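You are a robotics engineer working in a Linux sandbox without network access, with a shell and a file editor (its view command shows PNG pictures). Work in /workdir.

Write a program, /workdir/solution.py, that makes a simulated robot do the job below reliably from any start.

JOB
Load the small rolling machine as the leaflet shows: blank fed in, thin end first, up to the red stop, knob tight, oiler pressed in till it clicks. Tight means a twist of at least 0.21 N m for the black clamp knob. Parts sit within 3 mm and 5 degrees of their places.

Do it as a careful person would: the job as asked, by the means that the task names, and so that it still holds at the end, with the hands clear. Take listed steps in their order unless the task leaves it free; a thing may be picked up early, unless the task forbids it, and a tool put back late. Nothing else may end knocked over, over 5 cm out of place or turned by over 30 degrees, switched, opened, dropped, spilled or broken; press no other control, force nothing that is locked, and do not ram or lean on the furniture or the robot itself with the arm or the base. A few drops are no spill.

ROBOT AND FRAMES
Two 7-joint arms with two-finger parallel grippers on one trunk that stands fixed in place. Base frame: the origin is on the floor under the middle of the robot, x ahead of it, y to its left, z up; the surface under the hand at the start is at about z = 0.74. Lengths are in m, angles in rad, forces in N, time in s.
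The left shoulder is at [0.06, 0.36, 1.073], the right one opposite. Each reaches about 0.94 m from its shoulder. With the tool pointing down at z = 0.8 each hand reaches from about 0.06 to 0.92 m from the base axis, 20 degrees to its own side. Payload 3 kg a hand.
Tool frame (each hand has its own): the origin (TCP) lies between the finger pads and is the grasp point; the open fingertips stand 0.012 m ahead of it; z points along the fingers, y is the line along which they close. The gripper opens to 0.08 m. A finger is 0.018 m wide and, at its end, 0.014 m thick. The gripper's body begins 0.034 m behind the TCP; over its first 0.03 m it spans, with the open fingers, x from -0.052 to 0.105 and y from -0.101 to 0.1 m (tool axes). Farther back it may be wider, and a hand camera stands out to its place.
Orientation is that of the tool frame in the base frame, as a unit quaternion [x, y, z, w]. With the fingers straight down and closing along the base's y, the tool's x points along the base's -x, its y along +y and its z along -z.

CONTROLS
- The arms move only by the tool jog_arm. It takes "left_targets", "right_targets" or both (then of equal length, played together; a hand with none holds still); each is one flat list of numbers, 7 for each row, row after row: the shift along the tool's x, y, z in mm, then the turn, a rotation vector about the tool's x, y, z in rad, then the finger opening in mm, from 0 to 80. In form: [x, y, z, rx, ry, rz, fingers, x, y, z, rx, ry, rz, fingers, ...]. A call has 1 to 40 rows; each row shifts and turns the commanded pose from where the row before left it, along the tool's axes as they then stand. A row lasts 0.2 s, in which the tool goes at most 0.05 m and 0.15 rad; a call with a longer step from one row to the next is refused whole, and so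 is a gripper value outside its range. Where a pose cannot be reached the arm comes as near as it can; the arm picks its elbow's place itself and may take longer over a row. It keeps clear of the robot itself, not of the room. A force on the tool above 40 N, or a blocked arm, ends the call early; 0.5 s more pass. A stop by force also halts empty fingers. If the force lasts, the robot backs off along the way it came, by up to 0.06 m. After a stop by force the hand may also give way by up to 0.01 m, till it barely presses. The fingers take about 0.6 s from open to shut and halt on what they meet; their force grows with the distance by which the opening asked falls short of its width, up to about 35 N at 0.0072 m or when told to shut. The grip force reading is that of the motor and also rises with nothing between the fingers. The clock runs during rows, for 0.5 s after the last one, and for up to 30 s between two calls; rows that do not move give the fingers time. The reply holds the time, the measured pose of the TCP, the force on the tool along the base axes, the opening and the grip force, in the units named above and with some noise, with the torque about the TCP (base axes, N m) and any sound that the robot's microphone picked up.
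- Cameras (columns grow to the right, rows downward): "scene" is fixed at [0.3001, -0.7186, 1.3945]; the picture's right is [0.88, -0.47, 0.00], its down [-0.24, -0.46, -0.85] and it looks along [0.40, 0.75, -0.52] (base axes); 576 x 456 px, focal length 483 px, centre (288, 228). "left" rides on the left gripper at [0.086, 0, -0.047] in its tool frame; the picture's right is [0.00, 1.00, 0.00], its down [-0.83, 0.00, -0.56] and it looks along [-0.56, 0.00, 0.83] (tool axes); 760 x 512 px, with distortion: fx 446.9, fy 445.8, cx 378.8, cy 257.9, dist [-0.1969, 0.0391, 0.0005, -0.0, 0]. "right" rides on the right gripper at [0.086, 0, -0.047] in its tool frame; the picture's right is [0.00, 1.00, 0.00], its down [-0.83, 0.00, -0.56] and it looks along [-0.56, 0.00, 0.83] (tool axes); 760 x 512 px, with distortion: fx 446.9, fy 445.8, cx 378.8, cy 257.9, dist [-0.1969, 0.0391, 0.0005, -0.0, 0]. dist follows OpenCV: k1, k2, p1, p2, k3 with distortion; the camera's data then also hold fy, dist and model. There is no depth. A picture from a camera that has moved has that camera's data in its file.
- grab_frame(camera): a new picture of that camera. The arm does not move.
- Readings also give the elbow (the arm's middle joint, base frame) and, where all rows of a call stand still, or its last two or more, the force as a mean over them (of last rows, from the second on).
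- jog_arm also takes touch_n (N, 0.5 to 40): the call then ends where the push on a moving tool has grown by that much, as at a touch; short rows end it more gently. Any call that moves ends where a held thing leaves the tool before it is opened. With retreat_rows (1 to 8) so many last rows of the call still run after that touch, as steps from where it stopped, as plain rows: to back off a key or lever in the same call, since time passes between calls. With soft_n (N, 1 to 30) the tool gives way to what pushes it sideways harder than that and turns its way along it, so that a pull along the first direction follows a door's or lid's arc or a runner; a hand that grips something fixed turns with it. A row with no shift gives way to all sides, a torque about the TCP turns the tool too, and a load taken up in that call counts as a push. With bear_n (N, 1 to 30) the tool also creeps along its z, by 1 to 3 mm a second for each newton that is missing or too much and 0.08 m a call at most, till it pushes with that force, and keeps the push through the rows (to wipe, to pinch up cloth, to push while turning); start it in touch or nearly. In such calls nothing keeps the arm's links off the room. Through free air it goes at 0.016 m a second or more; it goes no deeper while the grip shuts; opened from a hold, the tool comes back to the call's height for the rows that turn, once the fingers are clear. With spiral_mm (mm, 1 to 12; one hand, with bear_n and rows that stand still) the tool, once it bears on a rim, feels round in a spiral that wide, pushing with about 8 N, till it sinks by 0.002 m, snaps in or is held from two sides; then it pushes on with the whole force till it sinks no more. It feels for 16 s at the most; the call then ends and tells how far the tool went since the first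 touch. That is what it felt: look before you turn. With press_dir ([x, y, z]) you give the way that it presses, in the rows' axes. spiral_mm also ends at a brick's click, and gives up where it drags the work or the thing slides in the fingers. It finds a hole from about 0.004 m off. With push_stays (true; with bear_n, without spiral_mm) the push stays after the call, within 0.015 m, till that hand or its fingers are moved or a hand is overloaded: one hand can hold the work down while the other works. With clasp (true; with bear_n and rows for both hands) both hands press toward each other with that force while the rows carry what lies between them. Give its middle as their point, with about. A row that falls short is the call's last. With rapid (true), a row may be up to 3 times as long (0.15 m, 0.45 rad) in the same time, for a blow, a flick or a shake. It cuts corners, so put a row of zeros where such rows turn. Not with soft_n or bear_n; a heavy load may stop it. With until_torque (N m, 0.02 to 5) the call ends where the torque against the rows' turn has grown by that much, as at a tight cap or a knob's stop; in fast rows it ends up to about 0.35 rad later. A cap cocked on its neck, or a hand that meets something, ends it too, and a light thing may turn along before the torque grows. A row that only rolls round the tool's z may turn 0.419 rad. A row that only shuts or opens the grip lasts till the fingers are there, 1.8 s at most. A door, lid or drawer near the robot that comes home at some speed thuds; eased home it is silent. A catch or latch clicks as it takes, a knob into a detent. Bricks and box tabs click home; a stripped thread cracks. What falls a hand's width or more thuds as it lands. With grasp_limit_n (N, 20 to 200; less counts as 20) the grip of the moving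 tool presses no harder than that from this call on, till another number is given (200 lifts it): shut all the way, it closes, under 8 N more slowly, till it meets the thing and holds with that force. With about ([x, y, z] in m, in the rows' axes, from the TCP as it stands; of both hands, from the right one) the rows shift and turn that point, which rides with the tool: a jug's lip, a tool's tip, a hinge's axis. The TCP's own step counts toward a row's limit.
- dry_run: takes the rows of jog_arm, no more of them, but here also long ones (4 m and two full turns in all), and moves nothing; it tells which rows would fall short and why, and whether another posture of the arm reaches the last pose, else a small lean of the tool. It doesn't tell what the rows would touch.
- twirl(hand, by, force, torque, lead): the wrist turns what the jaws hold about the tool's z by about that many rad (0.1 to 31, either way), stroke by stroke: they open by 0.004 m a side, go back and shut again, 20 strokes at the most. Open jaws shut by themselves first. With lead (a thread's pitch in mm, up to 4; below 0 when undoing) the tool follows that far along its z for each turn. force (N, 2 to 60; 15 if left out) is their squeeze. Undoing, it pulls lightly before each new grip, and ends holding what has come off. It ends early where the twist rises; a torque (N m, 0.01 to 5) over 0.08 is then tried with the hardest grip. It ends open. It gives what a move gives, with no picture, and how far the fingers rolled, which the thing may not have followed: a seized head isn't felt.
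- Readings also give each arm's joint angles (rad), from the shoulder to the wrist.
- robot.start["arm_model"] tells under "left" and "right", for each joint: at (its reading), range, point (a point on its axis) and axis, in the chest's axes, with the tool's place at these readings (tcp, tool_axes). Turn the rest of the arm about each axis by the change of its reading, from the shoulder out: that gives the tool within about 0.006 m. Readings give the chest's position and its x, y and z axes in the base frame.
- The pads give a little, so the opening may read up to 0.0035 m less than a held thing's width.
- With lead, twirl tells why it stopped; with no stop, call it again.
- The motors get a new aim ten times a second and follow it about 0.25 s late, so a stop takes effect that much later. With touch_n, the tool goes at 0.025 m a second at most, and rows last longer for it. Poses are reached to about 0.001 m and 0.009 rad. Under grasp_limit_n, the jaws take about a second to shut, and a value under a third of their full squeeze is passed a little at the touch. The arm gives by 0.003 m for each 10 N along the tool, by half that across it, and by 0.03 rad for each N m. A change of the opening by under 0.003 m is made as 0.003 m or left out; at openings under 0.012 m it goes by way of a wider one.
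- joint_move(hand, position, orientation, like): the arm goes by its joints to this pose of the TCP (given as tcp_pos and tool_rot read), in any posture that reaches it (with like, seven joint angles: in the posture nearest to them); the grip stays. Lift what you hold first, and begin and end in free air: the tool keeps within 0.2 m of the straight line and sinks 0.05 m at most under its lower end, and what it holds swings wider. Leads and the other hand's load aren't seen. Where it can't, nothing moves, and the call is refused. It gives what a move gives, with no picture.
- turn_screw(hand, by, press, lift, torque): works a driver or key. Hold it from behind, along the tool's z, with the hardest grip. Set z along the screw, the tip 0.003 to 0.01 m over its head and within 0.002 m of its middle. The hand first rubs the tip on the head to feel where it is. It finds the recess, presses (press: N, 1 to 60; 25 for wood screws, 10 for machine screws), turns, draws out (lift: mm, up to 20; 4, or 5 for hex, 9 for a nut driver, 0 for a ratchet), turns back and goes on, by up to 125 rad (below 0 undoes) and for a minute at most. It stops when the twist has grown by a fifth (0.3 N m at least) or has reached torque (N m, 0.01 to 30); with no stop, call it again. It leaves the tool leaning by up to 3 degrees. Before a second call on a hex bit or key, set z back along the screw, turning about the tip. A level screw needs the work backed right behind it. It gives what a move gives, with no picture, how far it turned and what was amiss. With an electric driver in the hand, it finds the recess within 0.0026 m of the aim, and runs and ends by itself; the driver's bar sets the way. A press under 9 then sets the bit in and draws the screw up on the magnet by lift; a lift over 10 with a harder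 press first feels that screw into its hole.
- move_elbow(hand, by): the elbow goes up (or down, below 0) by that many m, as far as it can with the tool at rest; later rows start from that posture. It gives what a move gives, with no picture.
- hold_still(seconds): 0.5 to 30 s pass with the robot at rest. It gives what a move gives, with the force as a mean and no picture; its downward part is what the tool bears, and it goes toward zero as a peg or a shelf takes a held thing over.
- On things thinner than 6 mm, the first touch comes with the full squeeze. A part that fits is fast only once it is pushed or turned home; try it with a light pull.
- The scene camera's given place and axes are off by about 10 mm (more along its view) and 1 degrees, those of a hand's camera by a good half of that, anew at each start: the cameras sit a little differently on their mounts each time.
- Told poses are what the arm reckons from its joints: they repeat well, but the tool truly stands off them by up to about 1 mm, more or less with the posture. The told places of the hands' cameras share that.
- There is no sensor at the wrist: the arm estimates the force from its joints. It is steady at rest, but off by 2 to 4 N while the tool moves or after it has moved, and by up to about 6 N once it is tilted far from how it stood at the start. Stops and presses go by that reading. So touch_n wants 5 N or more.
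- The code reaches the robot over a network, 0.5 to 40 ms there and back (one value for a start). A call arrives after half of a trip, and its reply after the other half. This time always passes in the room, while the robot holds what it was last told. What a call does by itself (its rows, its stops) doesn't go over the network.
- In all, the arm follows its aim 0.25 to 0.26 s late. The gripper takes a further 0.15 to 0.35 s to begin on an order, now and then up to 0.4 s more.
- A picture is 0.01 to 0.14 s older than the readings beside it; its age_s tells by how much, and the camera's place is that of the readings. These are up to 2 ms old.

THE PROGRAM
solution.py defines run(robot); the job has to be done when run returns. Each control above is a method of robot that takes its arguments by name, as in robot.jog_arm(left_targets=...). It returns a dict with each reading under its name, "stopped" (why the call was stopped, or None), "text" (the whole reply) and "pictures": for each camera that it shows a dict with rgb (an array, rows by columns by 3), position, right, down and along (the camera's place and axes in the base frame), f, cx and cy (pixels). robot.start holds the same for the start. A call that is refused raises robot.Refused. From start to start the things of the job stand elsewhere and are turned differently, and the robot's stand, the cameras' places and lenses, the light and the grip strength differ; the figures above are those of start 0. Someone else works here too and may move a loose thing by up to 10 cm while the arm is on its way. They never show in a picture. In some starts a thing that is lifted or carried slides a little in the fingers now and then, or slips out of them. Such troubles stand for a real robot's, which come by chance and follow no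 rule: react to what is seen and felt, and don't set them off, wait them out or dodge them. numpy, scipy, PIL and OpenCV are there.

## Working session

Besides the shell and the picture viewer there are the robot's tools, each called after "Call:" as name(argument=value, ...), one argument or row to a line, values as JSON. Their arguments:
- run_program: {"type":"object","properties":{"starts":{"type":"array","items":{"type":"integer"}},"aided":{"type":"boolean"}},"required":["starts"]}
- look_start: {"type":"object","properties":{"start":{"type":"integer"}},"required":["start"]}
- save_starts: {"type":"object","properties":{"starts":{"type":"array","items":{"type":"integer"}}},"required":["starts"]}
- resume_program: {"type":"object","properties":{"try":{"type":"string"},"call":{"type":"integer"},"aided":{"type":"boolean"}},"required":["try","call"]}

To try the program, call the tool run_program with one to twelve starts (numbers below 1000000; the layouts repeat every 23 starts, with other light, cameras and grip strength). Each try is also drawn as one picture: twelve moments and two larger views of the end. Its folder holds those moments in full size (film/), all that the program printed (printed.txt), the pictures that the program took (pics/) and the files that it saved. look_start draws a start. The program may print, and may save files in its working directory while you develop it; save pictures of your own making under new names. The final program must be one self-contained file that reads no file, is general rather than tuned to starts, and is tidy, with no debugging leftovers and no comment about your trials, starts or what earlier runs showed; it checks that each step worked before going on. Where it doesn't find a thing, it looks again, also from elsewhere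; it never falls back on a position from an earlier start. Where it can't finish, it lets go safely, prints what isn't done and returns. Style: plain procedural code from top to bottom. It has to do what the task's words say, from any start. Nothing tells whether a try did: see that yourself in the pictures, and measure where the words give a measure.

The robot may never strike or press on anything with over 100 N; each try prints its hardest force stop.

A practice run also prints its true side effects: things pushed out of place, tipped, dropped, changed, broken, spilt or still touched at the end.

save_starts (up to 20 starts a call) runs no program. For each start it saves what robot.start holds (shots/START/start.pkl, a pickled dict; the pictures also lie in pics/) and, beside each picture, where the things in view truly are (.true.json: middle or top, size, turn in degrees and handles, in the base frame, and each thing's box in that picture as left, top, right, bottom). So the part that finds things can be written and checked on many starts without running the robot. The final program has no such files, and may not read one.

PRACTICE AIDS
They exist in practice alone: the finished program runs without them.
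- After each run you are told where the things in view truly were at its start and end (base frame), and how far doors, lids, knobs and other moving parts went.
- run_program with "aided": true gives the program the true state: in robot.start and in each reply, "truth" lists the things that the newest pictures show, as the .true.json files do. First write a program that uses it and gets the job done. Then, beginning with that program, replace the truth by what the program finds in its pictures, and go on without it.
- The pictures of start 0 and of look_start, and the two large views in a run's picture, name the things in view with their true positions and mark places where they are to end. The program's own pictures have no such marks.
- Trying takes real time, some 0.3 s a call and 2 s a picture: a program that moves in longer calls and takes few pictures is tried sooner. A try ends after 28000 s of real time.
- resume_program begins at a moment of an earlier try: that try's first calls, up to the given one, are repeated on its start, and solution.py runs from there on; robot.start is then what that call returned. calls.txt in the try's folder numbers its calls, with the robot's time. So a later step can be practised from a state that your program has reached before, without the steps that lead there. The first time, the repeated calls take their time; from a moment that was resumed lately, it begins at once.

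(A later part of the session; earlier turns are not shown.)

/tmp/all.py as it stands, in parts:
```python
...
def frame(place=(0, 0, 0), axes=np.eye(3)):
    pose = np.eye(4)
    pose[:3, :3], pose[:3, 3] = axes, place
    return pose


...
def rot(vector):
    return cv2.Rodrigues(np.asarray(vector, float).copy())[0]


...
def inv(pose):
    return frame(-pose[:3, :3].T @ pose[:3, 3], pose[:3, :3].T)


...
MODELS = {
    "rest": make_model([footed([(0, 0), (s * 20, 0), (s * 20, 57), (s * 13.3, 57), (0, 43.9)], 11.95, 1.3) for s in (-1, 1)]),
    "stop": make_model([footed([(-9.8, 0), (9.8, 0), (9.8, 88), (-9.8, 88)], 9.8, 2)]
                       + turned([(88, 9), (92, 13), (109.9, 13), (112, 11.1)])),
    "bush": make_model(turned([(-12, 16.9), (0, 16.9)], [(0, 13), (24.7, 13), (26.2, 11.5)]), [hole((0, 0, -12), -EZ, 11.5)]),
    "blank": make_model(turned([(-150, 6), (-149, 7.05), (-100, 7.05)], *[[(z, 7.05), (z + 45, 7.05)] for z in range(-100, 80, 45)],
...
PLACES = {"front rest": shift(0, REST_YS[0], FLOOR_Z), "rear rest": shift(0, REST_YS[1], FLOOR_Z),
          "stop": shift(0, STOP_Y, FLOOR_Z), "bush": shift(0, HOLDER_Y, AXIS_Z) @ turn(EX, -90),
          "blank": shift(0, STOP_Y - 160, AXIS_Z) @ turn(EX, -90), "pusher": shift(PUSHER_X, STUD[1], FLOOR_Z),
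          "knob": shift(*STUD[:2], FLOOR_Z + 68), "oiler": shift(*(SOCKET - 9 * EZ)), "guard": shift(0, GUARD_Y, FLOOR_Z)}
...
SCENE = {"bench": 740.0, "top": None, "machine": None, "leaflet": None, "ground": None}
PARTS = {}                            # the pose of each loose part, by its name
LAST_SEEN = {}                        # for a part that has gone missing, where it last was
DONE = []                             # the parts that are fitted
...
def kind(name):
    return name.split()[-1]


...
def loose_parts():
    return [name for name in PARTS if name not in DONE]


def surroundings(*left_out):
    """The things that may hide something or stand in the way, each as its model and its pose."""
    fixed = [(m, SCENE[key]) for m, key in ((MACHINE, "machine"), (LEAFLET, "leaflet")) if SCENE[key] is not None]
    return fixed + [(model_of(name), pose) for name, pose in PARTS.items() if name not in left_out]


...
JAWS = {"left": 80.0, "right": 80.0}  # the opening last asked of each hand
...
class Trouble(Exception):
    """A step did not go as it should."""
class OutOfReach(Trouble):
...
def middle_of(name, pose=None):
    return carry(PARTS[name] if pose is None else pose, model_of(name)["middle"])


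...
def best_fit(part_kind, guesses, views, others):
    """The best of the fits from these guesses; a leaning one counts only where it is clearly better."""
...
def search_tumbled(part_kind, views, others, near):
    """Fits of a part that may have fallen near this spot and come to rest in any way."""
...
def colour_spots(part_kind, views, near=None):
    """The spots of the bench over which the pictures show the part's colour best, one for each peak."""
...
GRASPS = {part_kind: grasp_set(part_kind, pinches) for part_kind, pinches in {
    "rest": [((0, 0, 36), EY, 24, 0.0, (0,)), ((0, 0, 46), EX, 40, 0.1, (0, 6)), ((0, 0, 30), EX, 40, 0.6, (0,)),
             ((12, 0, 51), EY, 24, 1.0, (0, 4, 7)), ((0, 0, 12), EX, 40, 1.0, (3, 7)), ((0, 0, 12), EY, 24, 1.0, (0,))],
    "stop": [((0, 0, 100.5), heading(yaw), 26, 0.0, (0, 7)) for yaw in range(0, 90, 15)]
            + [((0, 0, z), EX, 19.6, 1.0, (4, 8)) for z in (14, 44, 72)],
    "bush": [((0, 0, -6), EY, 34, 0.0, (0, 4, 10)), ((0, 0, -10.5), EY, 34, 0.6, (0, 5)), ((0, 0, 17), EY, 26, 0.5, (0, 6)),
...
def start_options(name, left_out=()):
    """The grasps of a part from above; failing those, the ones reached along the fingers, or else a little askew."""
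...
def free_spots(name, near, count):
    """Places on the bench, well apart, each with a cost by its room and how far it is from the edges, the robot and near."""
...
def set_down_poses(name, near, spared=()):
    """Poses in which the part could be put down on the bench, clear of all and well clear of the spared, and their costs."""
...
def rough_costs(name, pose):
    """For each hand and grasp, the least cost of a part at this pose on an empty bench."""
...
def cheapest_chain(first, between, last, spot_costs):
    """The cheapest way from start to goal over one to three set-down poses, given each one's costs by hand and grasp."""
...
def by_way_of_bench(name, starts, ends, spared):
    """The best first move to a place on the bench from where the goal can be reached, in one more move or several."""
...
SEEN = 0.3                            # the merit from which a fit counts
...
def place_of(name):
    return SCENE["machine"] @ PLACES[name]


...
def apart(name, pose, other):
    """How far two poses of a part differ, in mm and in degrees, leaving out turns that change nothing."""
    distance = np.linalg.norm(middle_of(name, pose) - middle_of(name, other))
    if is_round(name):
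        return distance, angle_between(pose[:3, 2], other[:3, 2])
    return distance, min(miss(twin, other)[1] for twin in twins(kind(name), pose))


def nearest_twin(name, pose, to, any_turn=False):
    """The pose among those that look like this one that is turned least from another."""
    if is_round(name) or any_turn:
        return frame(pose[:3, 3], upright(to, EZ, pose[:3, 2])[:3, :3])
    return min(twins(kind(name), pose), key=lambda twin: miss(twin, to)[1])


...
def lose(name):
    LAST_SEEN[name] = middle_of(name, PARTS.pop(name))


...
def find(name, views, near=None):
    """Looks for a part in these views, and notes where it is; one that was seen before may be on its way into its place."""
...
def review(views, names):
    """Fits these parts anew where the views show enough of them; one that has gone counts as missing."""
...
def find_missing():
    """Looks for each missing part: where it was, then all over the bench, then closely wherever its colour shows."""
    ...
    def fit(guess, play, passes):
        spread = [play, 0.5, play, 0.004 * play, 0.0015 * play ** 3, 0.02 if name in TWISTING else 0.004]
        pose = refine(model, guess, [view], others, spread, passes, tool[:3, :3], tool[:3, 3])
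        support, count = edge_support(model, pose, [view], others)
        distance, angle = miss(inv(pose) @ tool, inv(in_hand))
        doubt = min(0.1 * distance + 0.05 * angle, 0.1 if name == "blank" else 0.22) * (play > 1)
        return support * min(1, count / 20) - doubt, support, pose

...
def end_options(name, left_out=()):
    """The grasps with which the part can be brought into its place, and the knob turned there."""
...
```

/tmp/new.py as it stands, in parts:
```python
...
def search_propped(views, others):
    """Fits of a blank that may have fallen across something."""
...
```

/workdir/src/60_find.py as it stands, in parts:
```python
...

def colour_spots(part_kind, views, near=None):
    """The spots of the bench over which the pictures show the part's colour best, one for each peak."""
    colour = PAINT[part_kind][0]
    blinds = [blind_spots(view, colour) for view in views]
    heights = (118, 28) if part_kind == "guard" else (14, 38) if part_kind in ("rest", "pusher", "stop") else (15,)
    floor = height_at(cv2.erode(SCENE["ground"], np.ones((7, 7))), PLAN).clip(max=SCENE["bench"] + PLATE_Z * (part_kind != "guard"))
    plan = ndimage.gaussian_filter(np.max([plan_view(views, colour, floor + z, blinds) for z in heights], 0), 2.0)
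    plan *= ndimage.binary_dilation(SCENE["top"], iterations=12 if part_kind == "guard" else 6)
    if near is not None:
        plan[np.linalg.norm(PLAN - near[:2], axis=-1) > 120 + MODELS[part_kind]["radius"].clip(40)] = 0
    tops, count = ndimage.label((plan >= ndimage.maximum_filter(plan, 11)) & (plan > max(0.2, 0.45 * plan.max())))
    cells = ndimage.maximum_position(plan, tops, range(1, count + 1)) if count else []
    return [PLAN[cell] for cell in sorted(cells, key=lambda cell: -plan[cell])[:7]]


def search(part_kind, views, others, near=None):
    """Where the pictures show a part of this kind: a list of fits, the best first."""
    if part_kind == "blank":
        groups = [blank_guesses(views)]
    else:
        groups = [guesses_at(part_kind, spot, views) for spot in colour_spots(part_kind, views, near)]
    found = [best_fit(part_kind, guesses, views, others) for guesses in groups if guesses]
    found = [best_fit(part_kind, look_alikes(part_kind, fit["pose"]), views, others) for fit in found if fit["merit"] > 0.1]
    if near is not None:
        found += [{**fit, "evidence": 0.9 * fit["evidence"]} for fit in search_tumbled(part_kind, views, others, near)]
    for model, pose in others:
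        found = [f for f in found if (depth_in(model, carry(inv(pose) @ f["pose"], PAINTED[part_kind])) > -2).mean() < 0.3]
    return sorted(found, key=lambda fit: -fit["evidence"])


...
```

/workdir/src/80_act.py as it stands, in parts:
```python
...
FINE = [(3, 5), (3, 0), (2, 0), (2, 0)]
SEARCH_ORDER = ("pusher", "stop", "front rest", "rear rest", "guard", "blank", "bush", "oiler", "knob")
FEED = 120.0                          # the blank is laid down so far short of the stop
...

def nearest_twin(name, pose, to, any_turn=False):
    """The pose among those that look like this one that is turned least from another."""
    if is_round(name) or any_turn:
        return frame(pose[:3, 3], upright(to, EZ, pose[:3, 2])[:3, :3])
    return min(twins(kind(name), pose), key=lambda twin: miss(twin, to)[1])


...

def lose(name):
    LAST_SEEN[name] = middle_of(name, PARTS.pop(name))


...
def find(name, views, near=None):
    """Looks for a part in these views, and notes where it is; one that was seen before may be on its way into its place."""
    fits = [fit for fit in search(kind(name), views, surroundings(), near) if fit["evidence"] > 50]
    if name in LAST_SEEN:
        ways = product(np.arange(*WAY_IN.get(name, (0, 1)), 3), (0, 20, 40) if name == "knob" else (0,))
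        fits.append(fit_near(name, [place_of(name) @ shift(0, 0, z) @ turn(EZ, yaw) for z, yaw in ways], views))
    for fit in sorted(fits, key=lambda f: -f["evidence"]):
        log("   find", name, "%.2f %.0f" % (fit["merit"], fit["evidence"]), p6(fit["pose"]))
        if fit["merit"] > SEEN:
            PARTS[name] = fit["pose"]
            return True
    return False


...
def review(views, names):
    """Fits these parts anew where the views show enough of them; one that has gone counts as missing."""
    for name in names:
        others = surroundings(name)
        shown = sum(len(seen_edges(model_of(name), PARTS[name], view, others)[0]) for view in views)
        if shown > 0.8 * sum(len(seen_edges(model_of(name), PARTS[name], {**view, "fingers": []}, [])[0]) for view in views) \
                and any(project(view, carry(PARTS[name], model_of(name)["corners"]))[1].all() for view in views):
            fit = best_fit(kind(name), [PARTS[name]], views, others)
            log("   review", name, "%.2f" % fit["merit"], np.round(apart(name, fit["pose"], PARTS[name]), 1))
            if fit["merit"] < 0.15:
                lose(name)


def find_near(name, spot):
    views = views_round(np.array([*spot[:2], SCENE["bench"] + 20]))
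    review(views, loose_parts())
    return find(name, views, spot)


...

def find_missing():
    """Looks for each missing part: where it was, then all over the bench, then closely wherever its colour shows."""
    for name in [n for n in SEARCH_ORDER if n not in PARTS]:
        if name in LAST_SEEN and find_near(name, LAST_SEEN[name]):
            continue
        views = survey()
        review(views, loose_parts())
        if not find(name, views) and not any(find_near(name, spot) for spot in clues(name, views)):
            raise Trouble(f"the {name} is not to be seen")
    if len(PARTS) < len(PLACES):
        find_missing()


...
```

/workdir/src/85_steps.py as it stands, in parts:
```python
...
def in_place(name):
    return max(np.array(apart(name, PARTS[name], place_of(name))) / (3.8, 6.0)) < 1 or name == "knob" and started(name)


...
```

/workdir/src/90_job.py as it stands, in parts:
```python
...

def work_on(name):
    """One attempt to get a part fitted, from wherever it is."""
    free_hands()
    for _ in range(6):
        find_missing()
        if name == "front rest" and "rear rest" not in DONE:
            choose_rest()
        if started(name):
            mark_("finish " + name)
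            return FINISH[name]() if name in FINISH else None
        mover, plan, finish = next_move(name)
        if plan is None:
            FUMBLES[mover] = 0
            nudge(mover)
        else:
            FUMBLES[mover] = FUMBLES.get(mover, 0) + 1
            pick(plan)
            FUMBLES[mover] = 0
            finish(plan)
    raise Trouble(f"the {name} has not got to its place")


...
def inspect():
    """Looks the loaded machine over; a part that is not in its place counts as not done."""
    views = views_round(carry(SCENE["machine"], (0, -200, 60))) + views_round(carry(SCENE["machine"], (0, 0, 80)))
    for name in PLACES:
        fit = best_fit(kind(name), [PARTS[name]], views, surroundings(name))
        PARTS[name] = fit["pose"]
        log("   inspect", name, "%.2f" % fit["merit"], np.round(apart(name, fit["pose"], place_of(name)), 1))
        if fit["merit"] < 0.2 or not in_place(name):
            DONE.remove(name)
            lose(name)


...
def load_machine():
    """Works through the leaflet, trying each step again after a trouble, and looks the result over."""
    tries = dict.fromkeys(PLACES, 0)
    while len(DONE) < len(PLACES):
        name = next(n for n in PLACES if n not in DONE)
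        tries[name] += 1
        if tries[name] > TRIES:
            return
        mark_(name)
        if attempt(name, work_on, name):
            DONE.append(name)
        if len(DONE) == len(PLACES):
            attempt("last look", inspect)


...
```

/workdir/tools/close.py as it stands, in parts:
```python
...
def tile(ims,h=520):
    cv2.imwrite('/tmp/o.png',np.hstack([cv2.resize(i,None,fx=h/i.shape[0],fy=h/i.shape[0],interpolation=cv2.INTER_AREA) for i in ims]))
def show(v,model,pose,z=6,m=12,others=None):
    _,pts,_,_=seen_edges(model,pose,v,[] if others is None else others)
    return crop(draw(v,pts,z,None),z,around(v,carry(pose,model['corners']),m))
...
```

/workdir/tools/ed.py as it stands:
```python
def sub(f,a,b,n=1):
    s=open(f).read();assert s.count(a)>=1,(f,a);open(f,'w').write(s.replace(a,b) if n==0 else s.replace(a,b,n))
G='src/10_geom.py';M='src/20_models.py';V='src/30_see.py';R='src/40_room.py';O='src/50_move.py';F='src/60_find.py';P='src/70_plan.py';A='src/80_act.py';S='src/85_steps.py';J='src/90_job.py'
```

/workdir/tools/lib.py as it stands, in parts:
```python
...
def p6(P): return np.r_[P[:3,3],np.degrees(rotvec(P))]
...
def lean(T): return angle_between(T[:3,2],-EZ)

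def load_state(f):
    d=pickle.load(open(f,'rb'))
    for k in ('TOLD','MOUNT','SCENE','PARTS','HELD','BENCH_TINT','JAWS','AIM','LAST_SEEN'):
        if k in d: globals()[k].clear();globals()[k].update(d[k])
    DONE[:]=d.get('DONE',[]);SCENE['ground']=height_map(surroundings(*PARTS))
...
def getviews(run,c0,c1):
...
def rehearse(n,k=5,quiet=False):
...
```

```bash
cd /workdir; python - <<'E'
exec(open('tools/ed.py').read())
sub(F,'def colour_spots(part_kind',open('/tmp/new.py').read()+'\n\ndef colour_spots(part_kind')
sub(F,'''        found += [{**fit, "evidence": 0.9 * fit["evidence"]} for fit in search_tumbled(part_kind, views, others, near)]
''','''        fallen = search_propped(views, others) if part_kind == "blank" else search_tumbled(part_kind, views, others, near)
        found += [{**fit, "evidence": 0.9 * fit["evidence"]} for fit in fallen]
''')
sub(A,'''        if fit["merit"] > SEEN:
            PARTS[name] = fit["pose"]
            return True''','''        if fit["merit"] > SEEN and (name != "blank" or fit["evidence"] > 150):    # long edges easily pass for the blank
            PARTS[name] = fit["pose"]
            return True''')
E
grep -lE " find blank 0\.[4-9]" runs/05*/log.txt runs/06*/log.txt | while read f; do grep -HE " find blank 0\.[4-9]" $f | awk '$2!~/#(2[0-9]|1[0-9]):?$/' | cut -c1-130; done | grep -vE "#(1|2)[0-9] " | head -20
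grep -nE "inspect blank|watch blank" runs/063_start109/log.txt | cut -c1-140; grep -E "view" runs/063_start109/log.txt | tail -8
```

```text
runs/051_start71/log.txt: 298.6 #166    find blank 0.77 672 [ 658.26 -259.    748.36   80.92   46.76   46.75]
runs/056_start84/log.txt: 311.5 #181    find blank 0.75 620 [ 637.99 -278.48  747.8    13.38 -120.58 -120.59]
runs/056_start84/log.txt: 367.1 #194    find blank 0.77 568 [ 595.56 -227.25  748.05   13.5  -120.52 -120.52]
runs/058_start91/log.txt: 306.4 #166    find blank 0.72 629 [ 560.33 -202.68  747.33   89.99    1.63    1.63]
runs/063_start114/log.txt: 573.7 #398    find blank 0.64 526 [ 604.42 -118.87  747.13   89.99    1.65    1.65]
runs/065_start117/log.txt: 547.0 #276    find blank 0.57 56 [507.85  53.11 746.77  90.     0.01   0.01]
runs/065_start118/log.txt: 317.3 #144    find blank 0.72 677 [ 685.19 -420.23  766.52    0.06 -127.25 -127.25]
runs/065_start118/log.txt: 381.6 #164    find blank 0.73 681 [ 685.34 -420.09  766.4     0.04 -127.26 -127.26]
runs/065_start119/log.txt: 771.7 #400    find blank 0.77 754 [735.04 -71.57 765.86   0.02 127.27 127.27]
runs/065_start119/log.txt: 838.8 #423    find blank 0.65 68 [ 558.02  103.93  746.74    0.08 -127.24 -127.24]
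runs/065_start119/log.txt:1249.4 #550    find blank 0.69 70 [557.99 -37.28 746.73  90.     0.09   0.09]
runs/065_start120/log.txt: 727.4 #393    find blank 0.74 719 [685.64 -20.77 766.98   0.15 127.21 127.21]
runs/065_start120/log.txt: 795.6 #418    find blank 0.63 581 [ 791.1     2.54  813.61   -2.59 -124.06 -130.16]
190: 340.7 #193    watch blank 0.86 [   0.06    0.3  -112.17   -0.06   -0.16   -0.01]
193: 345.2 #195    watch blank 0.67 [   0.42    0.75 -121.23   -0.05   -0.05    0.  ]
197: 364.5 #204    watch blank 0.72 [-0.12  0.04  0.73 -0.   -0.06 -0.  ]
434: 835.9 #483    inspect blank 0.63 [0.2 0.1]
 808.0 #468    [view 125 right]
 811.3 #470    [view 126 right]
 814.6 #472    [view 127 right]
 817.7 #474    [view 128 right]
 826.7 #477    [view 129 left]
 829.6 #479    [view 130 left]
 832.6 #481    [view 131 left]
 835.9 #483    [view 132 left]
```

```bash
cd /workdir; cat > /tmp/a.py <<'E'
exec(open('/workdir/tools/close.py').read())
def log(*a): print(*a)
for run,c0,c1 in (('063_start109',468,474),('063_start109',477,483),('051_start71',158,166),('056_start84',186,194),('063_start114',390,398),('065_start120',410,418),('065_start119',416,423)):
    vs=getviews(run,c0,c1);t=time.time()
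    if 'blank' in PARTS: lose('blank')
    LAST_SEEN.setdefault('blank',middle_of('blank',place_of('blank')))
    print(run,len(vs),find('blank',vs,LAST_SEEN['blank']),'%.0fs'%(time.time()-t))
E
python /tmp/a.py; grep -nE "#(4[0-9][0-9]) " runs/065_start120/log.txt | grep -vE "view|~" | cut -c1-150 | head -50
```

```text
   find blank 0.65 438 [785.2  -21.82 810.14 -90.02  -0.06   0.06]
063_start109 4 True 51s
   find blank 0.61 419 [785.51 -21.82 809.83 -90.    -0.06   0.06]
063_start109 4 True 44s
   find blank 0.76 663 [ 658.41 -259.03  748.1    80.92   46.75   46.75]
051_start71 4 True 43s
   find blank 0.77 568 [ 595.56 -227.25  748.05   13.5  -120.52 -120.52]
056_start84 4 True 47s
   find blank 0.64 526 [ 604.42 -118.87  747.13   89.99    1.65    1.65]
063_start114 4 True 44s
   find blank 0.63 581 [ 791.1     2.54  813.61   -2.59 -124.06 -130.16]
065_start120 4 True 50s
   find blank 0.61 466 [ 820.7  -145.22  785.8   -75.     -0.99  -17.55]
065_start119 4 True 44s
384: 769.5 #400    down None [-0.32 -0.18 -0.07 -0.02  0.21 -0.26] [ 0.7 -1.3  2.3]
385: 770.8 #401    grip 13.299999999999999 14 30.2 [-0.1 -0.3  2.2]
387: 773.8 #404    in hand blank False 0.81 [-0.01  0.07  0.4   0.   -0.01  0.13]
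389: 776.5 #406    in hand blank True 0.85 [-0.    0.03  0.06 -0.   -0.   -0.05]
390: 776.5 #406    machine [ 0.36 -0.69  0.72] [0.01 0.01 0.01]
391: 776.5 #406    off [28.67  0.19]
392: 779.7 #409    TORTURE drop blank [   0.37 -192.35  103.97]
393: 779.7 #409 TROUBLE the blank has slipped out of the fingers
394: 779.7 #409 ===== blank call 409
402: 795.6 #418    find blank 0.63 581 [ 791.1     2.54  813.61   -2.59 -124.06 -130.16]
403: 795.6 #418    plan blank via None blank right direct 7.1 detour inf
405: 830.7 #420    again blank 0.78 [ 791.37    3.18  813.56   -2.66 -124.09 -130.2 ] [0.69 0.06]
407: 832.8 #422    again blank 0.78 [ 791.4     3.43  813.45   -2.67 -124.09 -130.2 ] [0.28 0.01]
408: 837.4 #425    down None [ 0.26 -0.62  0.67  0.28  0.11 -0.1 ] [ 1.5 -0.8  0.8]
409: 838.7 #426    grip 13.299999999999999 14 29.7 [ 0.7 -0.8  1. ]
411: 841.8 #429    in hand blank False 0.69 [-0.01  0.02  0.63  0.   -0.01  0.01]
413: 844.2 #431    in hand blank True 0.88 [-0.    0.01  0.18  0.   -0.01  0.01]
414: 844.2 #431    machine [ 0.25 -0.66  0.82] [ 0.01  0.01 -0.01]
415: 844.2 #431    off [27.3   0.19]
417: 847.6 #435    in hand blank True 0.83 [-0.   -0.02 -0.08 -0.   -0.    0.  ]
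418: 847.6 #435    machine [ 0.03 -0.68  0.42] [0.02 0.03 0.01]
419: 847.6 #435    off [1.01 0.21]
420: 850.4 #436    left at [ 1.56  0.95  0.01 -0.09  0.03 -0.25] [ 2.4 -2.   3.1]
422: 855.9 #441    watch blank 0.86 [   1.77   -2.05 -116.67    0.01    0.07   -0.01]
423: 855.9 #441 ===== finish blank call 441
425: 860.5 #443    watch blank 0.63 [   2.52   -1.58 -121.83    0.02    0.22    0.  ]
426: 874.0 #447    blank pushed None [ 0.14 -5.1   0.03] [ 2.1 -0.6  1.5]
427: 875.1 #448    blank home [ 0.04 -0.3   0.53] [ 1.7 -1.3  2.1]
429: 879.9 #452    watch blank 0.52 [ 0.59 -1.24 -3.09 -0.02 -1.12  0.  ]
430: 879.9 #452 TROUBLE the blank is not yet home
431: 879.9 #452 ===== blank call 452
432: 879.9 #452 ===== finish blank call 452
434: 882.3 #454    watch blank 0.61 [ 0.62 -1.01 -0.38 -0.02 -1.25  0.  ]
435: 889.8 #458    blank pushed None [-0.6  -5.39 -0.91] [ 1.3 -1.2  1. ]
436: 890.9 #459    blank home [ 0.3   0.41 -0.91] [ 2.3 -3.2  1.5]
438: 895.9 #463    watch blank 0.60 [ 0.57 -1.   -0.02 -0.02 -1.23  0.  ]
439: 895.9 #463 ===== pusher call 463
440: 895.9 #463    chain 1 1
441: 895.9 #463    plan pusher via knob knob None direct inf detour 11.0
443: 909.9 #465    again knob 0.59 [ 870.74 -114.84  740.69    0.01    0.02    8.79] [0.95 0.01]
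445: 912.4 #467    again knob 0.68 [ 870.93 -115.06  740.4     0.02    0.04    8.97] [0.41 0.19]
446: 915.8 #470    down None [-0.1   0.39  0.36  0.22 -0.13 -0.01] [ 1.5 -1.6  1.1]
447: 917.6 #471    grip 32.599999999999994 33 30.1 [ 1.4 -1.6  1.1]
449: 917.6 #472    in hand knob False 0.61 [ 0.12  0.06 -0.48 -0.02 -0.    0.21]
451: 920.8 #475    in hand knob True 0.72 [ 0.12 -0.03 -0.1   0.01 -0.    0.  ]
453: 924.7 #477    TORTURE drop knob [ -25.73 -435.29  124.32]
454: 924.7 #477 TROUBLE the knob has slipped out of the fingers
455: 924.7 #477 ===== pusher call 477
463: 937.8 #485    find knob 0.46 75 [ 785.4  -365.07  764.5   174.46   44.26    0.03]
464: 937.8 #485    plan pusher via None pusher right direct 5.1 detour inf
```

```bash
cd /workdir; cat > /tmp/a.py <<'E'
exec(open('/workdir/tools/close.py').read())
for run,c0,c1 in (('051_start71',158,166),('063_start114',390,398),('065_start117',269,276),('065_start119',416,423),('063_start109',468,474),('065_start120',410,418)):
    vs=getviews(run,c0,c1);print(run)
    if run=='065_start120': PARTS['blank']=frame((791.1,2.54,813.61),rot(np.radians([-2.59,-124.06,-130.16])))
    for n in DONE:
        fit=best_fit(kind(n),[PARTS[n]],vs,surroundings(n))
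        print('  ',n,'%.2f %.0f'%(fit['merit'],fit['evidence']),np.round(apart(n,fit['pose'],place_of(n)),1),np.round(apart(n,PARTS[n],place_of(n)),1),p6(inv(place_of(n))@nearest_twin(n,fit['pose'],place_of(n))))
tile([show(v,MODELS['rest'],PARTS['rear rest'],6,30,surroundings('rear rest')) for v in vs],400)
E
python /tmp/a.py; grep -h "inspect" runs/06[23]*/log.txt | sed 's/front rest/frest/;s/rear rest/rrest/' | tr -d '[]' | awk '{k=$4; if($6>m[k])m[k]=$6; if($7>a[k])a[k]=$7; if(!(k in q)||$5<q[k])q[k]=$5} END{for(k in m)print k,m[k],a[k],q[k]}'
```

```text
051_start71
   front rest 0.81 97 [1.6 0.3] [0.7 0.1] [ 1.12  1.04 -0.05 -0.11  0.07  0.22]
   rear rest 0.79 243 [0.6 0.4] [0.6 0.3] [ 0.68  0.    0.18  0.11 -0.23 -0.27]
   stop 0.00 0 [0.5 0.3] [0.5 0.3] [-0.24  0.08  0.54  0.08  0.25  0.13]
   bush 0.00 0 [0.5 1.2] [0.5 1.2] [ 0.05  0.13  0.41 -0.07  1.17 -0.  ]
063_start114
   front rest 0.84 126 [0.1 0.2] [0.5 0.1] [-0.02 -0.05  0.01  0.06  0.01  0.2 ]
   rear rest 0.77 284 [0.4 0.2] [0.4 0.4] [ 0.23 -0.03  0.16  0.09  0.19 -0.09]
   stop 0.54 24 [1.3 2.7] [0.5 1.8] [ 0.49  1.23  0.5   0.16 -0.02  2.68]
   bush 0.00 -0 [0.6 1.3] [0.6 1.3] [-0.09 -0.24  0.46 -0.24 -1.28 -0.  ]
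065_start117
   front rest 0.72 377 [0.2 0.4] [0.4 0.5] [-0.15 -0.03 -0.01 -0.4   0.11  0.  ]
   rear rest 0.63 273 [0.5 0.1] [0.2 0.4] [ 0.46  0.28  0.07  0.08 -0.09 -0.  ]
   stop 0.02 0 [0.3 0.2] [0.4 0.3] [-0.07  0.1   0.31 -0.01  0.06  0.21]
   bush 0.69 210 [0.4 1.2] [0.5 1.8] [-0.23 -0.03  0.   -0.05 -1.2  -0.  ]
065_start119
   front rest 0.77 420 [0.3 0.5] [0.5 0.3] [-0.22  0.14  0.11  0.01 -0.04 -0.5 ]
   rear rest 0.64 271 [0.4 0.5] [0.5 0.3] [-0.15  0.46  0.13  0.25 -0.1  -0.45]
   stop 0.38 8 [1.1 3.1] [0.9 0.1] [-0.77 -0.03  0.68  0.09 -0.05  3.13]
   bush 0.67 194 [0.5 1.3] [0.7 0.6] [-0.08  0.37  0.32 -0.02 -1.31  0.  ]
063_start109
   front rest 0.75 312 [0.6 0.3] [0.4 0.2] [ 0.12  0.61  0.24  0.19 -0.11 -0.18]
   rear rest 0.80 327 [0.5 0.3] [0.7 0.4] [-0.23  0.05  0.38 -0.29  0.07  0.13]
   stop 0.06 3 [2.5 0.2] [0.7 0.2] [ 0.37  2.27  0.52 -0.08  0.12 -0.15]
   bush 0.62 147 [0.7 0.2] [0.8 0.7] [-0.53 -0.4  -0.12 -0.02 -0.17 -0.  ]
   blank 0.65 438 [0.3 0.1] [0.7 0.1] [-0.09 -0.03  0.23 -0.   -0.09 -0.  ]
   pusher 0.74 422 [0.5 0.3] [0.6 0.3] [ 0.3  -0.25 -0.01  0.25 -0.03 -0.07]
   knob 0.64 206 [ 0.2 23.4] [ 0.3 23.3] [ -0.2   -0.04   0.15  -0.03   0.2  -23.44]
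   oiler 0.50 176 [0.7 0.1] [0.5 0.1] [-0.26  0.    0.61  0.1   0.03  0.  ]
   guard 0.65 366 [1.2 0.1] [1.  0.1] [-0.74  0.84  0.54  0.07  0.02 -0.02]
065_start120
   front rest 0.73 292 [0.4 0.5] [0.3 0.5] [ 0.43 -0.    0.05 -0.4  -0.19  0.1 ]
   rear rest 0.70 342 [ 3.4 10. ] [0.5 0.2] [-3.42  0.3   3.38  2.7   9.61 -0.68]
   stop 0.02 0 [1.6 0.5] [1.  0.3] [-0.92 -0.82  0.77  0.07 -0.1  -0.44]
   bush 0.57 152 [0.9 1.5] [1.  1.9] [-0.63 -0.33 -0.25 -0.1  -1.48  0.  ]
guard 1.3 0.4 0.57
oiler 0.7 0.4 0.48
bush 0.8 1.1 0.55
rrest 0.5 0.3 0.65
knob 0.5 27.6 0.59
blank 1.8 0.2 0.58
frest 0.7 0.4 0.66
pusher 0.7 0.7 0.66
stop 2.3 1.6 0.44
```

View /tmp/o.png

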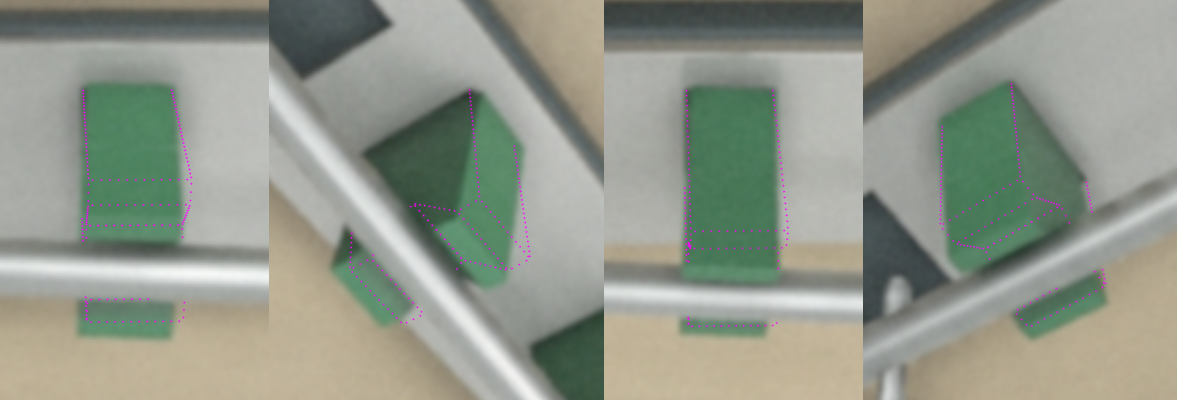

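```bash
cd /workdir; python - <<'E'
exec(open('tools/ed.py').read())
sub(A,'''    LAST_SEEN[name] = middle_of(name, PARTS.pop(name))
''','''    """Counts a part as missing, and so as not fitted."""
    LAST_SEEN[name] = middle_of(name, PARTS.pop(name))
    if name in DONE:
        DONE.remove(name)
''')
sub(A,'''one that has gone counts as missing."""''','''one that has gone, or left its seat, counts as missing."""''')
sub(A,'''            if fit["merit"] < 0.15:
                lose(name)''','''            if fit["merit"] < 0.15 or name in DONE and not seated(name, fit["pose"]):
                lose(name)''')
sub(A,'''def nearest_twin(name''','''def seated(name, pose):
    return max(np.array(apart(name, pose, place_of(name))) / (3.8, 6.0)) < 1


def nearest_twin(name''')
sub(A,'''    views = views_round(np.array([*spot[:2], SCENE["bench"] + 20]))
    review(views, loose_parts())
''','''    """Looks for a part round one spot, and at what it may have knocked as it fell."""
    views = views_round(np.array([*spot[:2], SCENE["bench"] + 20]))
    review(views, loose_parts() + [n for n in DONE if kind(n) == "rest" and "blank" not in DONE])
''')
sub(S,'''    return max(np.array(apart(name, PARTS[name], place_of(name))) / (3.8, 6.0)) < 1 or name''','''    return seated(name, PARTS[name]) or name''')
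sub(J,'''            DONE.remove(name)
            lose(name)''','''            lose(name)''')
sub(J,'''        find_missing()
        if name == "front rest"''','''        find_missing()
        if next_step() != name:
            raise Trouble(f"the {next_step()} has been knocked out of its place")
        if name == "front rest"''')
sub(J,'''def work_on(name):''','''def next_step():
    return next(name for name in PLACES if name not in DONE)


def work_on(name):''')
sub(J,'name = next(n for n in PLACES if n not in DONE)','name = next_step()')
E
cat > /tmp/a.py <<'E'
exec(open('/workdir/tools/close.py').read())
def log(*a):
    if 'push' not in a[0]: print(*a)
for run,c0,c1 in (('065_start117',269,276),('065_start120',410,418),):
    vs=getviews(run,c0,c1);print(run)
    views_round=lambda p:vs
    LAST_SEEN['blank']=middle_of('blank',place_of('blank'))
    find_missing();print(DONE)
    print(rehearse(next_step()))
E
python /tmp/a.py
```

```text
065_start117
   review pusher 0.77 [0.2 0.1]
   review oiler 0.62 [0.6 0.8]
   review knob 0.40 [0.1 0.2]
   review front rest 0.72 [0.4 0.1]
   review rear rest 0.63 [0.4 0.4]
   find blank 0.62 518 [791.57 -60.17 792.74 -71.88   0.79  13.67]
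['front rest', 'rear rest', 'stop', 'bush']
   plan blank via None blank right direct 7.5 detour inf
 put_in(blank r 7.5 lean 13>22 tilt 90) 6s
065_start120
   review pusher 0.87 [0.7 0.3]
   review oiler 0.57 [0.3 0.7]
   review knob 0.56 [0.2 1.4]
   review front rest 0.60 [0.4 0.1]
   review rear rest 0.59 [ 3.5 10.2]
   find blank 0.63 574 [ 791.11    2.54  813.61   -2.6  -124.05 -130.16]
   review pusher 0.87 [0.7 0.3]
   review oiler 0.57 [0.3 0.7]
   review knob 0.63 [0.2 1.2]
   review blank 0.63 [0. 0.]
   find rear rest 0.70 341 [782.31   1.53 760.11   2.68   9.61  -0.77]
['front rest', 'stop', 'bush']
   chain 1 1
   plan rear rest via blank blank None direct inf detour 11.1
   plan rear rest via None rear rest right direct 4.7 detour inf
 set_down(blank l 11.1 lean 12>10 tilt 90) 8s put_in(rear rest r 4.7 lean 21>30 tilt 0) 2s
```

```bash
cd /workdir; grep -nE "#(5[0-9][0-9]|6[0-9][0-9]) " runs/065_start120/log.txt | grep -E "=====|plan|find|TROUBLE|TORT|chain" | cut -c1-150 | head -70; ls runs/065_start120/s*.pkl | tr '\n' ' '
```

```text
487: 985.8 #508    find pusher 0.73 521 [ 698.02  -94.65  763.77    6.02 -124.43 -124.45]
488: 985.8 #508    chain 2 25
489: 985.8 #508    plan pusher via None pusher None direct inf detour 27.3
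502:1030.2 #523    TORTURE drop pusher [-120.2   141.17  161.48]
503:1030.2 #523 TROUBLE the pusher has slipped out of the fingers
504:1030.2 #523 ===== pusher call 523
509:1045.2 #531    find pusher 0.71 380 [540.18 360.81 765.61  -1.55  89.99   1.58]
510:1045.2 #531    plan pusher via None pusher None direct inf detour inf
511:1045.2 #531    push plan_push 31.1 [0.64 0.77 0.  ] 35 2.7
512:1045.2 #531    push plan_push 31.0 [0.5  0.87 0.  ] 35 3.0
513:1045.2 #531    push plan_push 30.8 [0.34 0.94 0.  ] 80 3.5
514:1045.2 #531    push plan_push 30.6 [0.5  0.87 0.  ] 115 3.5
515:1045.2 #531    push plan_push 30.6 [0.34 0.94 0.  ] 115 3.5
516:1045.2 #531    push plan_push 30.6 [0.34 0.94 0.  ] 55 3.5
517:1045.2 #531    push plan_push 30.5 [0.5  0.87 0.  ] 80 3.0
518:1045.2 #531    push plan_push 30.5 [0.34 0.94 0.  ] 35 3.5
523:1101.4 #544    find pusher 0.67 420 [564.1  387.73 765.45   7.9   89.73  -7.84]
524:1101.4 #544    plan pusher via None pusher None direct inf detour inf
525:1101.4 #544    push plan_push 25.0 [0.94 0.34 0.  ] 10 2.7
526:1101.4 #544    push plan_push 24.9 [0.98 0.17 0.  ] 10 2.7
527:1101.4 #544    push plan_push 24.9 [0.17 0.98 0.  ] 10 3.7
528:1101.4 #544    push plan_push 24.8 [-0.34  0.94  0.  ] 10 13.5
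529:1101.4 #544    push plan_push 24.7 [0. 1. 0.] 10 4.1
530:1101.4 #544    push plan_push 24.7 [1. 0. 0.] 10 3.4
531:1101.4 #544    push plan_push 24.5 [-0.5   0.87  0.  ] 10 5.2
532:1101.4 #544    push plan_push 24.5 [ 0.98 -0.17  0.  ] 10 3.4
533:1101.4 #544    push plan_push 24.5 [-0.17  0.98  0.  ] 10 5.0
534:1101.4 #544    push plan_push 24.3 [ 0.94 -0.34  0.  ] 10 2.7
540:1166.0 #560    find pusher 0.64 390 [573.6  391.13 765.3    7.71  89.75  -7.67]
541:1166.0 #560    plan pusher via None pusher None direct inf detour inf
542:1166.0 #560    push plan_push 24.0 [-0.77  0.64  0.  ] 10 10.6
543:1166.0 #560    push plan_push 24.0 [-0.98  0.17  0.  ] 10 inf
544:1166.0 #560    push plan_push 23.9 [-1.  0.  0.] 10 13.0
545:1166.0 #560    push plan_push 23.8 [-0.87  0.5   0.  ] 10 9.8
546:1166.0 #560    push plan_push 23.7 [-0.98 -0.17  0.  ] 10 5.9
547:1166.0 #560    push plan_push 23.7 [-0.94  0.34  0.  ] 10 inf
548:1166.0 #560    push plan_push 23.7 [-0.94 -0.34  0.  ] 10 4.9
549:1166.0 #560    push plan_push 23.6 [-0.87 -0.5   0.  ] 10 5.0
550:1166.0 #560    push plan_push 23.6 [-0.64  0.77  0.  ] 20 13.6
551:1166.0 #560    push plan_push 23.5 [-0.77 -0.64  0.  ] 10 1.9
556:1219.3 #573    find pusher 0.66 390 [567.48 383.01 765.5  123.48  -7.94 123.51]
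557:1219.3 #573    chain 2 7
558:1219.3 #573    plan pusher via None pusher None direct inf detour 29.8
565:1248.2 #583 TROUBLE the fingers did not close on the pusher as they should
566:1248.2 #583 ===== pusher call 583
571:1263.2 #592    find pusher 0.68 406 [565.64 372.15 765.44   4.77  89.89  -4.75]
572:1263.2 #592    plan pusher via None pusher None direct inf detour inf
573:1263.2 #592    push plan_push 30.2 [0.17 0.98 0.  ] 35 4.4
574:1263.2 #592    push plan_push 30.2 [0.34 0.94 0.  ] 20 3.5
575:1263.2 #592    push plan_push 30.1 [0.17 0.98 0.  ] 20 4.4
576:1263.2 #592    push plan_push 30.0 [0.5  0.87 0.  ] 20 3.6
577:1263.2 #592    push plan_push 30.0 [0.34 0.94 0.  ] 35 3.5
578:1263.2 #592    push plan_push 29.9 [0.17 0.98 0.  ] 55 4.4
579:1263.2 #592    push plan_push 29.9 [0. 1. 0.] 20 6.5
580:1263.2 #592    push plan_push 29.8 [0. 1. 0.] 35 6.5
581:1263.2 #592    push plan_push 29.6 [0.64 0.77 0.  ] 20 2.7
582:1263.2 #592    push plan_push 29.5 [0.17 0.98 0.  ] 80 5.5
583:1263.2 #592    push plan_push 29.5 [-0.17  0.98  0.  ] 20 15.4
584:1263.2 #592    push plan_push 29.4 [0. 1. 0.] 55 6.5
585:1263.2 #592    push plan_push 29.3 [0.5  0.87 0.  ] 35 3.6
586:1263.2 #592    push plan_push 29.2 [0.34 0.94 0.  ] 10 3.5
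587:1263.2 #592    push plan_push 29.2 [0.5  0.87 0.  ] 10 3.6
588:1263.2 #592    push plan_push 29.2 [0.17 0.98 0.  ] 10 4.4
589:1263.2 #592    push plan_push 29.1 [0.34 0.94 0.  ] 55 3.5
590:1263.2 #592    push plan_push 29.0 [0.77 0.64 0.  ] 20 2.7
591:1263.2 #592    push plan_push 29.0 [0. 1. 0.] 10 6.5
592:1263.2 #592    push plan_push 29.0 [0.64 0.77 0.  ] 10 2.7
593:1263.2 #592    push plan_push 29.0 [-0.17  0.98  0.  ] 35 15.4
594:1263.2 #592    push plan_push 29.0 [-0.34  0.94  0.  ] 20 inf
595:1263.2 #592    push plan_push 28.9 [0.34 0.94 0.  ] 115 4.1
runs/065_start120/s022.pkl runs/065_start120/s036.pkl runs/065_start120/s081.pkl runs/065_start120/s1008.pkl runs/065_start120/s1092.pkl runs/065_start120/s117.pkl runs/065_start120/s1176.pkl runs/065_start120/s1260.pkl runs/065_start120/s131.pkl runs/065_start120/s1344.pkl runs/065_start120/s1428.pkl runs/065_start120/s151.pkl runs/065_start120/s187.pkl runs/065_start120/s199.pkl runs/065_start120/s222.pkl runs/065_start120/s305.pkl runs/065_start120/s319.pkl runs/065_start120/s362.pkl runs/065_start120/s372.pkl runs/065_start120/s384.pkl runs/065_start120/s409.pkl runs/065_start120/s441.pkl runs/065_start120/s452.pkl runs/065_start120/s463.pkl runs/065_start120/s477.pkl runs/065_start120/s499.pkl runs/065_start120/s523.pkl runs/065_start120/s583.pkl runs/065_start120/s668.pkl runs/065_start120/s752.pkl runs/065_start120/s839.pkl runs/065_start120/s924.pkl 
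```

```bash
cd /workdir; cat > /tmp/a.py <<'E'
exec(open('/workdir/tools/close.py').read())
vs=getviews('065_start120',584,592)
find('pusher',vs,np.array([565,372,765.]))
print(p6(PARTS['pusher']),SCENE['machine'][:3,3],{n:middle_of(n).round() for n in loose_parts()})
name='pusher';starts=start_options(name);ends=end_options(name)
G=GRASPS['pusher']
def both(c): return np.concatenate([c[h]['cost'] for h in JAWS])
print('grasps',len(G['poses']),'start',[np.isfinite(starts[h]['cost']).sum() for h in JAWS],'end',[np.isfinite(ends[h]['cost']).sum() for h in JAWS])
print(free_spots(name,middle_of(name),6))
poses,sc=set_down_poses(name,middle_of(name));print(len(poses))
between=np.array([rough_costs(name,p).ravel()+2.2 for p in poses])
first=(between+both(starts)).min(1);last=(between+both(ends)).min(1)
st=np.array([np.round(p[2,:3]) for p in poses])
for s in np.unique(st,axis=0):
    m=(st==s).all(1);print(s,m.sum(),'from start %.1f (%d) to end %.1f (%d)'%(first[m].min(),np.isfinite(first[m]).sum(),last[m].min(),np.isfinite(last[m]).sum()))
print(cheapest_chain(both(starts),between,both(ends),sc))
for k in np.argsort(starts['left']['cost'])[:8]:
    print(starts['left']['cost'][k].round(1),G['widths'][k],G['poses'][k][:3,3].round(),G['poses'][k][:3,2].round(2),G['poses'][k][:3,1].round(2),round(lean(starts['left']['tool'][k])))
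tile([v['rgb'].clip(0,255).astype(np.uint8)[:,:,::-1] for v in vs[:3]],400)
E
python /tmp/a.py
```

```text
[565.64 372.15 765.44   4.77  89.89  -4.75] [786.09 199.23 740.69] {'guard': array([ 815., -274.,  804.]), 'oiler': array([ 610., -151.,  753.]), 'knob': array([ 785., -365.,  752.]), 'pusher': array([600., 377., 765.])}
grasps 307 start [np.int64(9), np.int64(0)] end [np.int64(2), np.int64(24)]
[(array([656., 492.]), np.float64(0.0)), (array([748., 500.]), np.float64(0.6986453711243064)), (array([608., 408.]), np.float64(1.037367473698856)), (array([840., 500.]), np.float64(1.4878187109241285)), (array([ 652., -356.]), np.float64(1.989894139480704)), (array([604., 568.]), np.float64(2.0585018254745053))]
360
[-1.  0.  0.] 72 from start 4.8 (58) to end inf (0)
[ 0.  0. -1.] 72 from start 12.7 (34) to end inf (0)
[0. 0. 1.] 72 from start inf (0) to end 4.9 (64)
[0. 1. 0.] 72 from start inf (0) to end inf (0)
[1. 0. 0.] 72 from start inf (0) to end inf (0)
(np.float64(32.654880636553926), [np.int64(34), np.int64(10)])
2.1 36 [ 0.  0. 12.] [1. 0. 0.] [0. 1. 0.] 0
2.8 36 [ 0.  0. 12.] [0.98 0.   0.17] [0. 1. 0.] 10
3.6 36 [ 0.  0. 12.] [ 0.98  0.   -0.17] [0. 1. 0.] 10
4.2 36 [ 0.  0. 12.] [0.94 0.   0.34] [0. 1. 0.] 20
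4.6 36 [ 0.  0. 12.] [0.98 0.   0.17] [-0. -1.  0.] 10
5.3 36 [ 0.  0. 12.] [1. 0. 0.] [-0. -1.  0.] 0
5.4 36 [ 0.  0. 12.] [0.94 0.   0.34] [-0. -1.  0.] 20
7.0 36 [ 0.  0. 12.] [0.87 0.   0.5 ] [0. 1. 0.] 30
```

View /tmp/o.png

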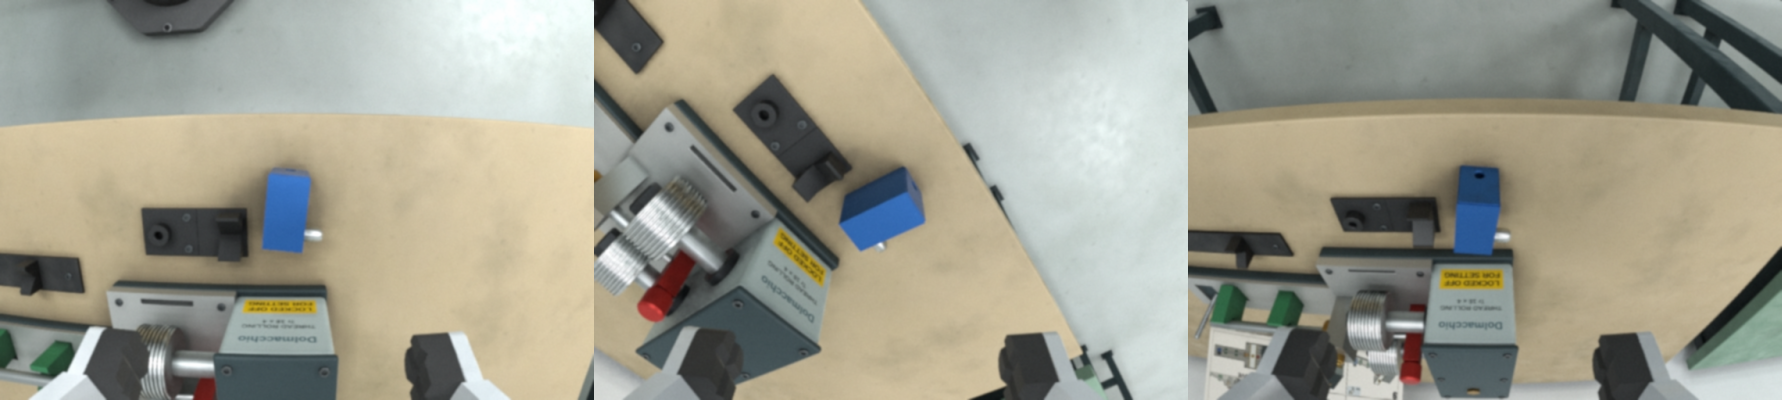

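```bash
cd /workdir; cat > /tmp/a.py <<'E'
exec(open('/workdir/tools/close.py').read())
load_state('/workdir/runs/065_start120/s583.pkl')
PARTS['pusher']=frame((565.64,372.15,765.44),rot(np.radians([4.77,89.89,-4.75])))
_c=cheapest_chain
name='pusher'
poses,sc=set_down_poses(name,middle_of(name))
def cheapest_chain(*a):
    r=_c(*a);print('%.1f'%r[0],[(int(k),tuple(np.round(poses[k][2,:3]).astype(int).tolist()),poses[k][:2,3].round().tolist()) for k in r[1]]);return r
starts=start_options(name);ends=end_options(name)
print(by_way_of_bench(name,starts,ends,())['cost'])
E
python /tmp/a.py | awk 'NR<8||NR%6==0'
```

```text
32.7 [(34, (-1, 0, 0), [632.0, 517.0]), (10, (0, 0, 1), [649.0, 488.0])]
32.7 [(33, (-1, 0, 0), [648.0, 526.0]), (10, (0, 0, 1), [649.0, 488.0])]
32.9 [(32, (-1, 0, 0), [666.0, 526.0]), (10, (0, 0, 1), [649.0, 488.0])]
33.4 [(93, (-1, 0, 0), [740.0, 534.0]), (10, (0, 0, 1), [649.0, 488.0])]
33.4 [(92, (-1, 0, 0), [758.0, 534.0]), (10, (0, 0, 1), [649.0, 488.0])]
33.5 [(27, (-1, 0, 0), [664.0, 458.0]), (10, (0, 0, 1), [649.0, 488.0])]
33.5 [(26, (-1, 0, 0), [646.0, 458.0]), (10, (0, 0, 1), [649.0, 488.0])]
33.8 [(152, (-1, 0, 0), [618.0, 442.0]), (10, (0, 0, 1), [649.0, 488.0])]
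34.7 [(335, (-1, 0, 0), [570.0, 578.0]), (10, (0, 0, 1), [649.0, 488.0])]
35.6 [(332, (-1, 0, 0), [614.0, 602.0]), (10, (0, 0, 1), [649.0, 488.0])]
37.6 [(211, (-1, 0, 0), [865.0, 524.0]), (10, (0, 0, 1), [649.0, 488.0])]
52.7 [(91, (-1, 0, 0), [773.0, 524.0]), (208, (-1, 0, 0), [864.0, 475.0]), (10, (0, 0, 1), [649.0, 488.0])]
54.3 [(30, (-1, 0, 0), [690.0, 500.0]), (208, (-1, 0, 0), [864.0, 475.0]), (10, (0, 0, 1), [649.0, 488.0])]
55.3 [(149, (-1, 0, 0), [642.0, 398.0]), (208, (-1, 0, 0), [864.0, 475.0]), (10, (0, 0, 1), [649.0, 488.0])]
57.2 [(57, (0, 0, -1), [664.0, 492.0]), (40, (1, 0, 0), [646.0, 526.0]), (4, (0, 0, 1), [663.0, 496.0])]
58.0 [(170, (0, 0, -1), [601.0, 412.0]), (40, (1, 0, 0), [646.0, 526.0]), (4, (0, 0, 1), [663.0, 496.0])]
```

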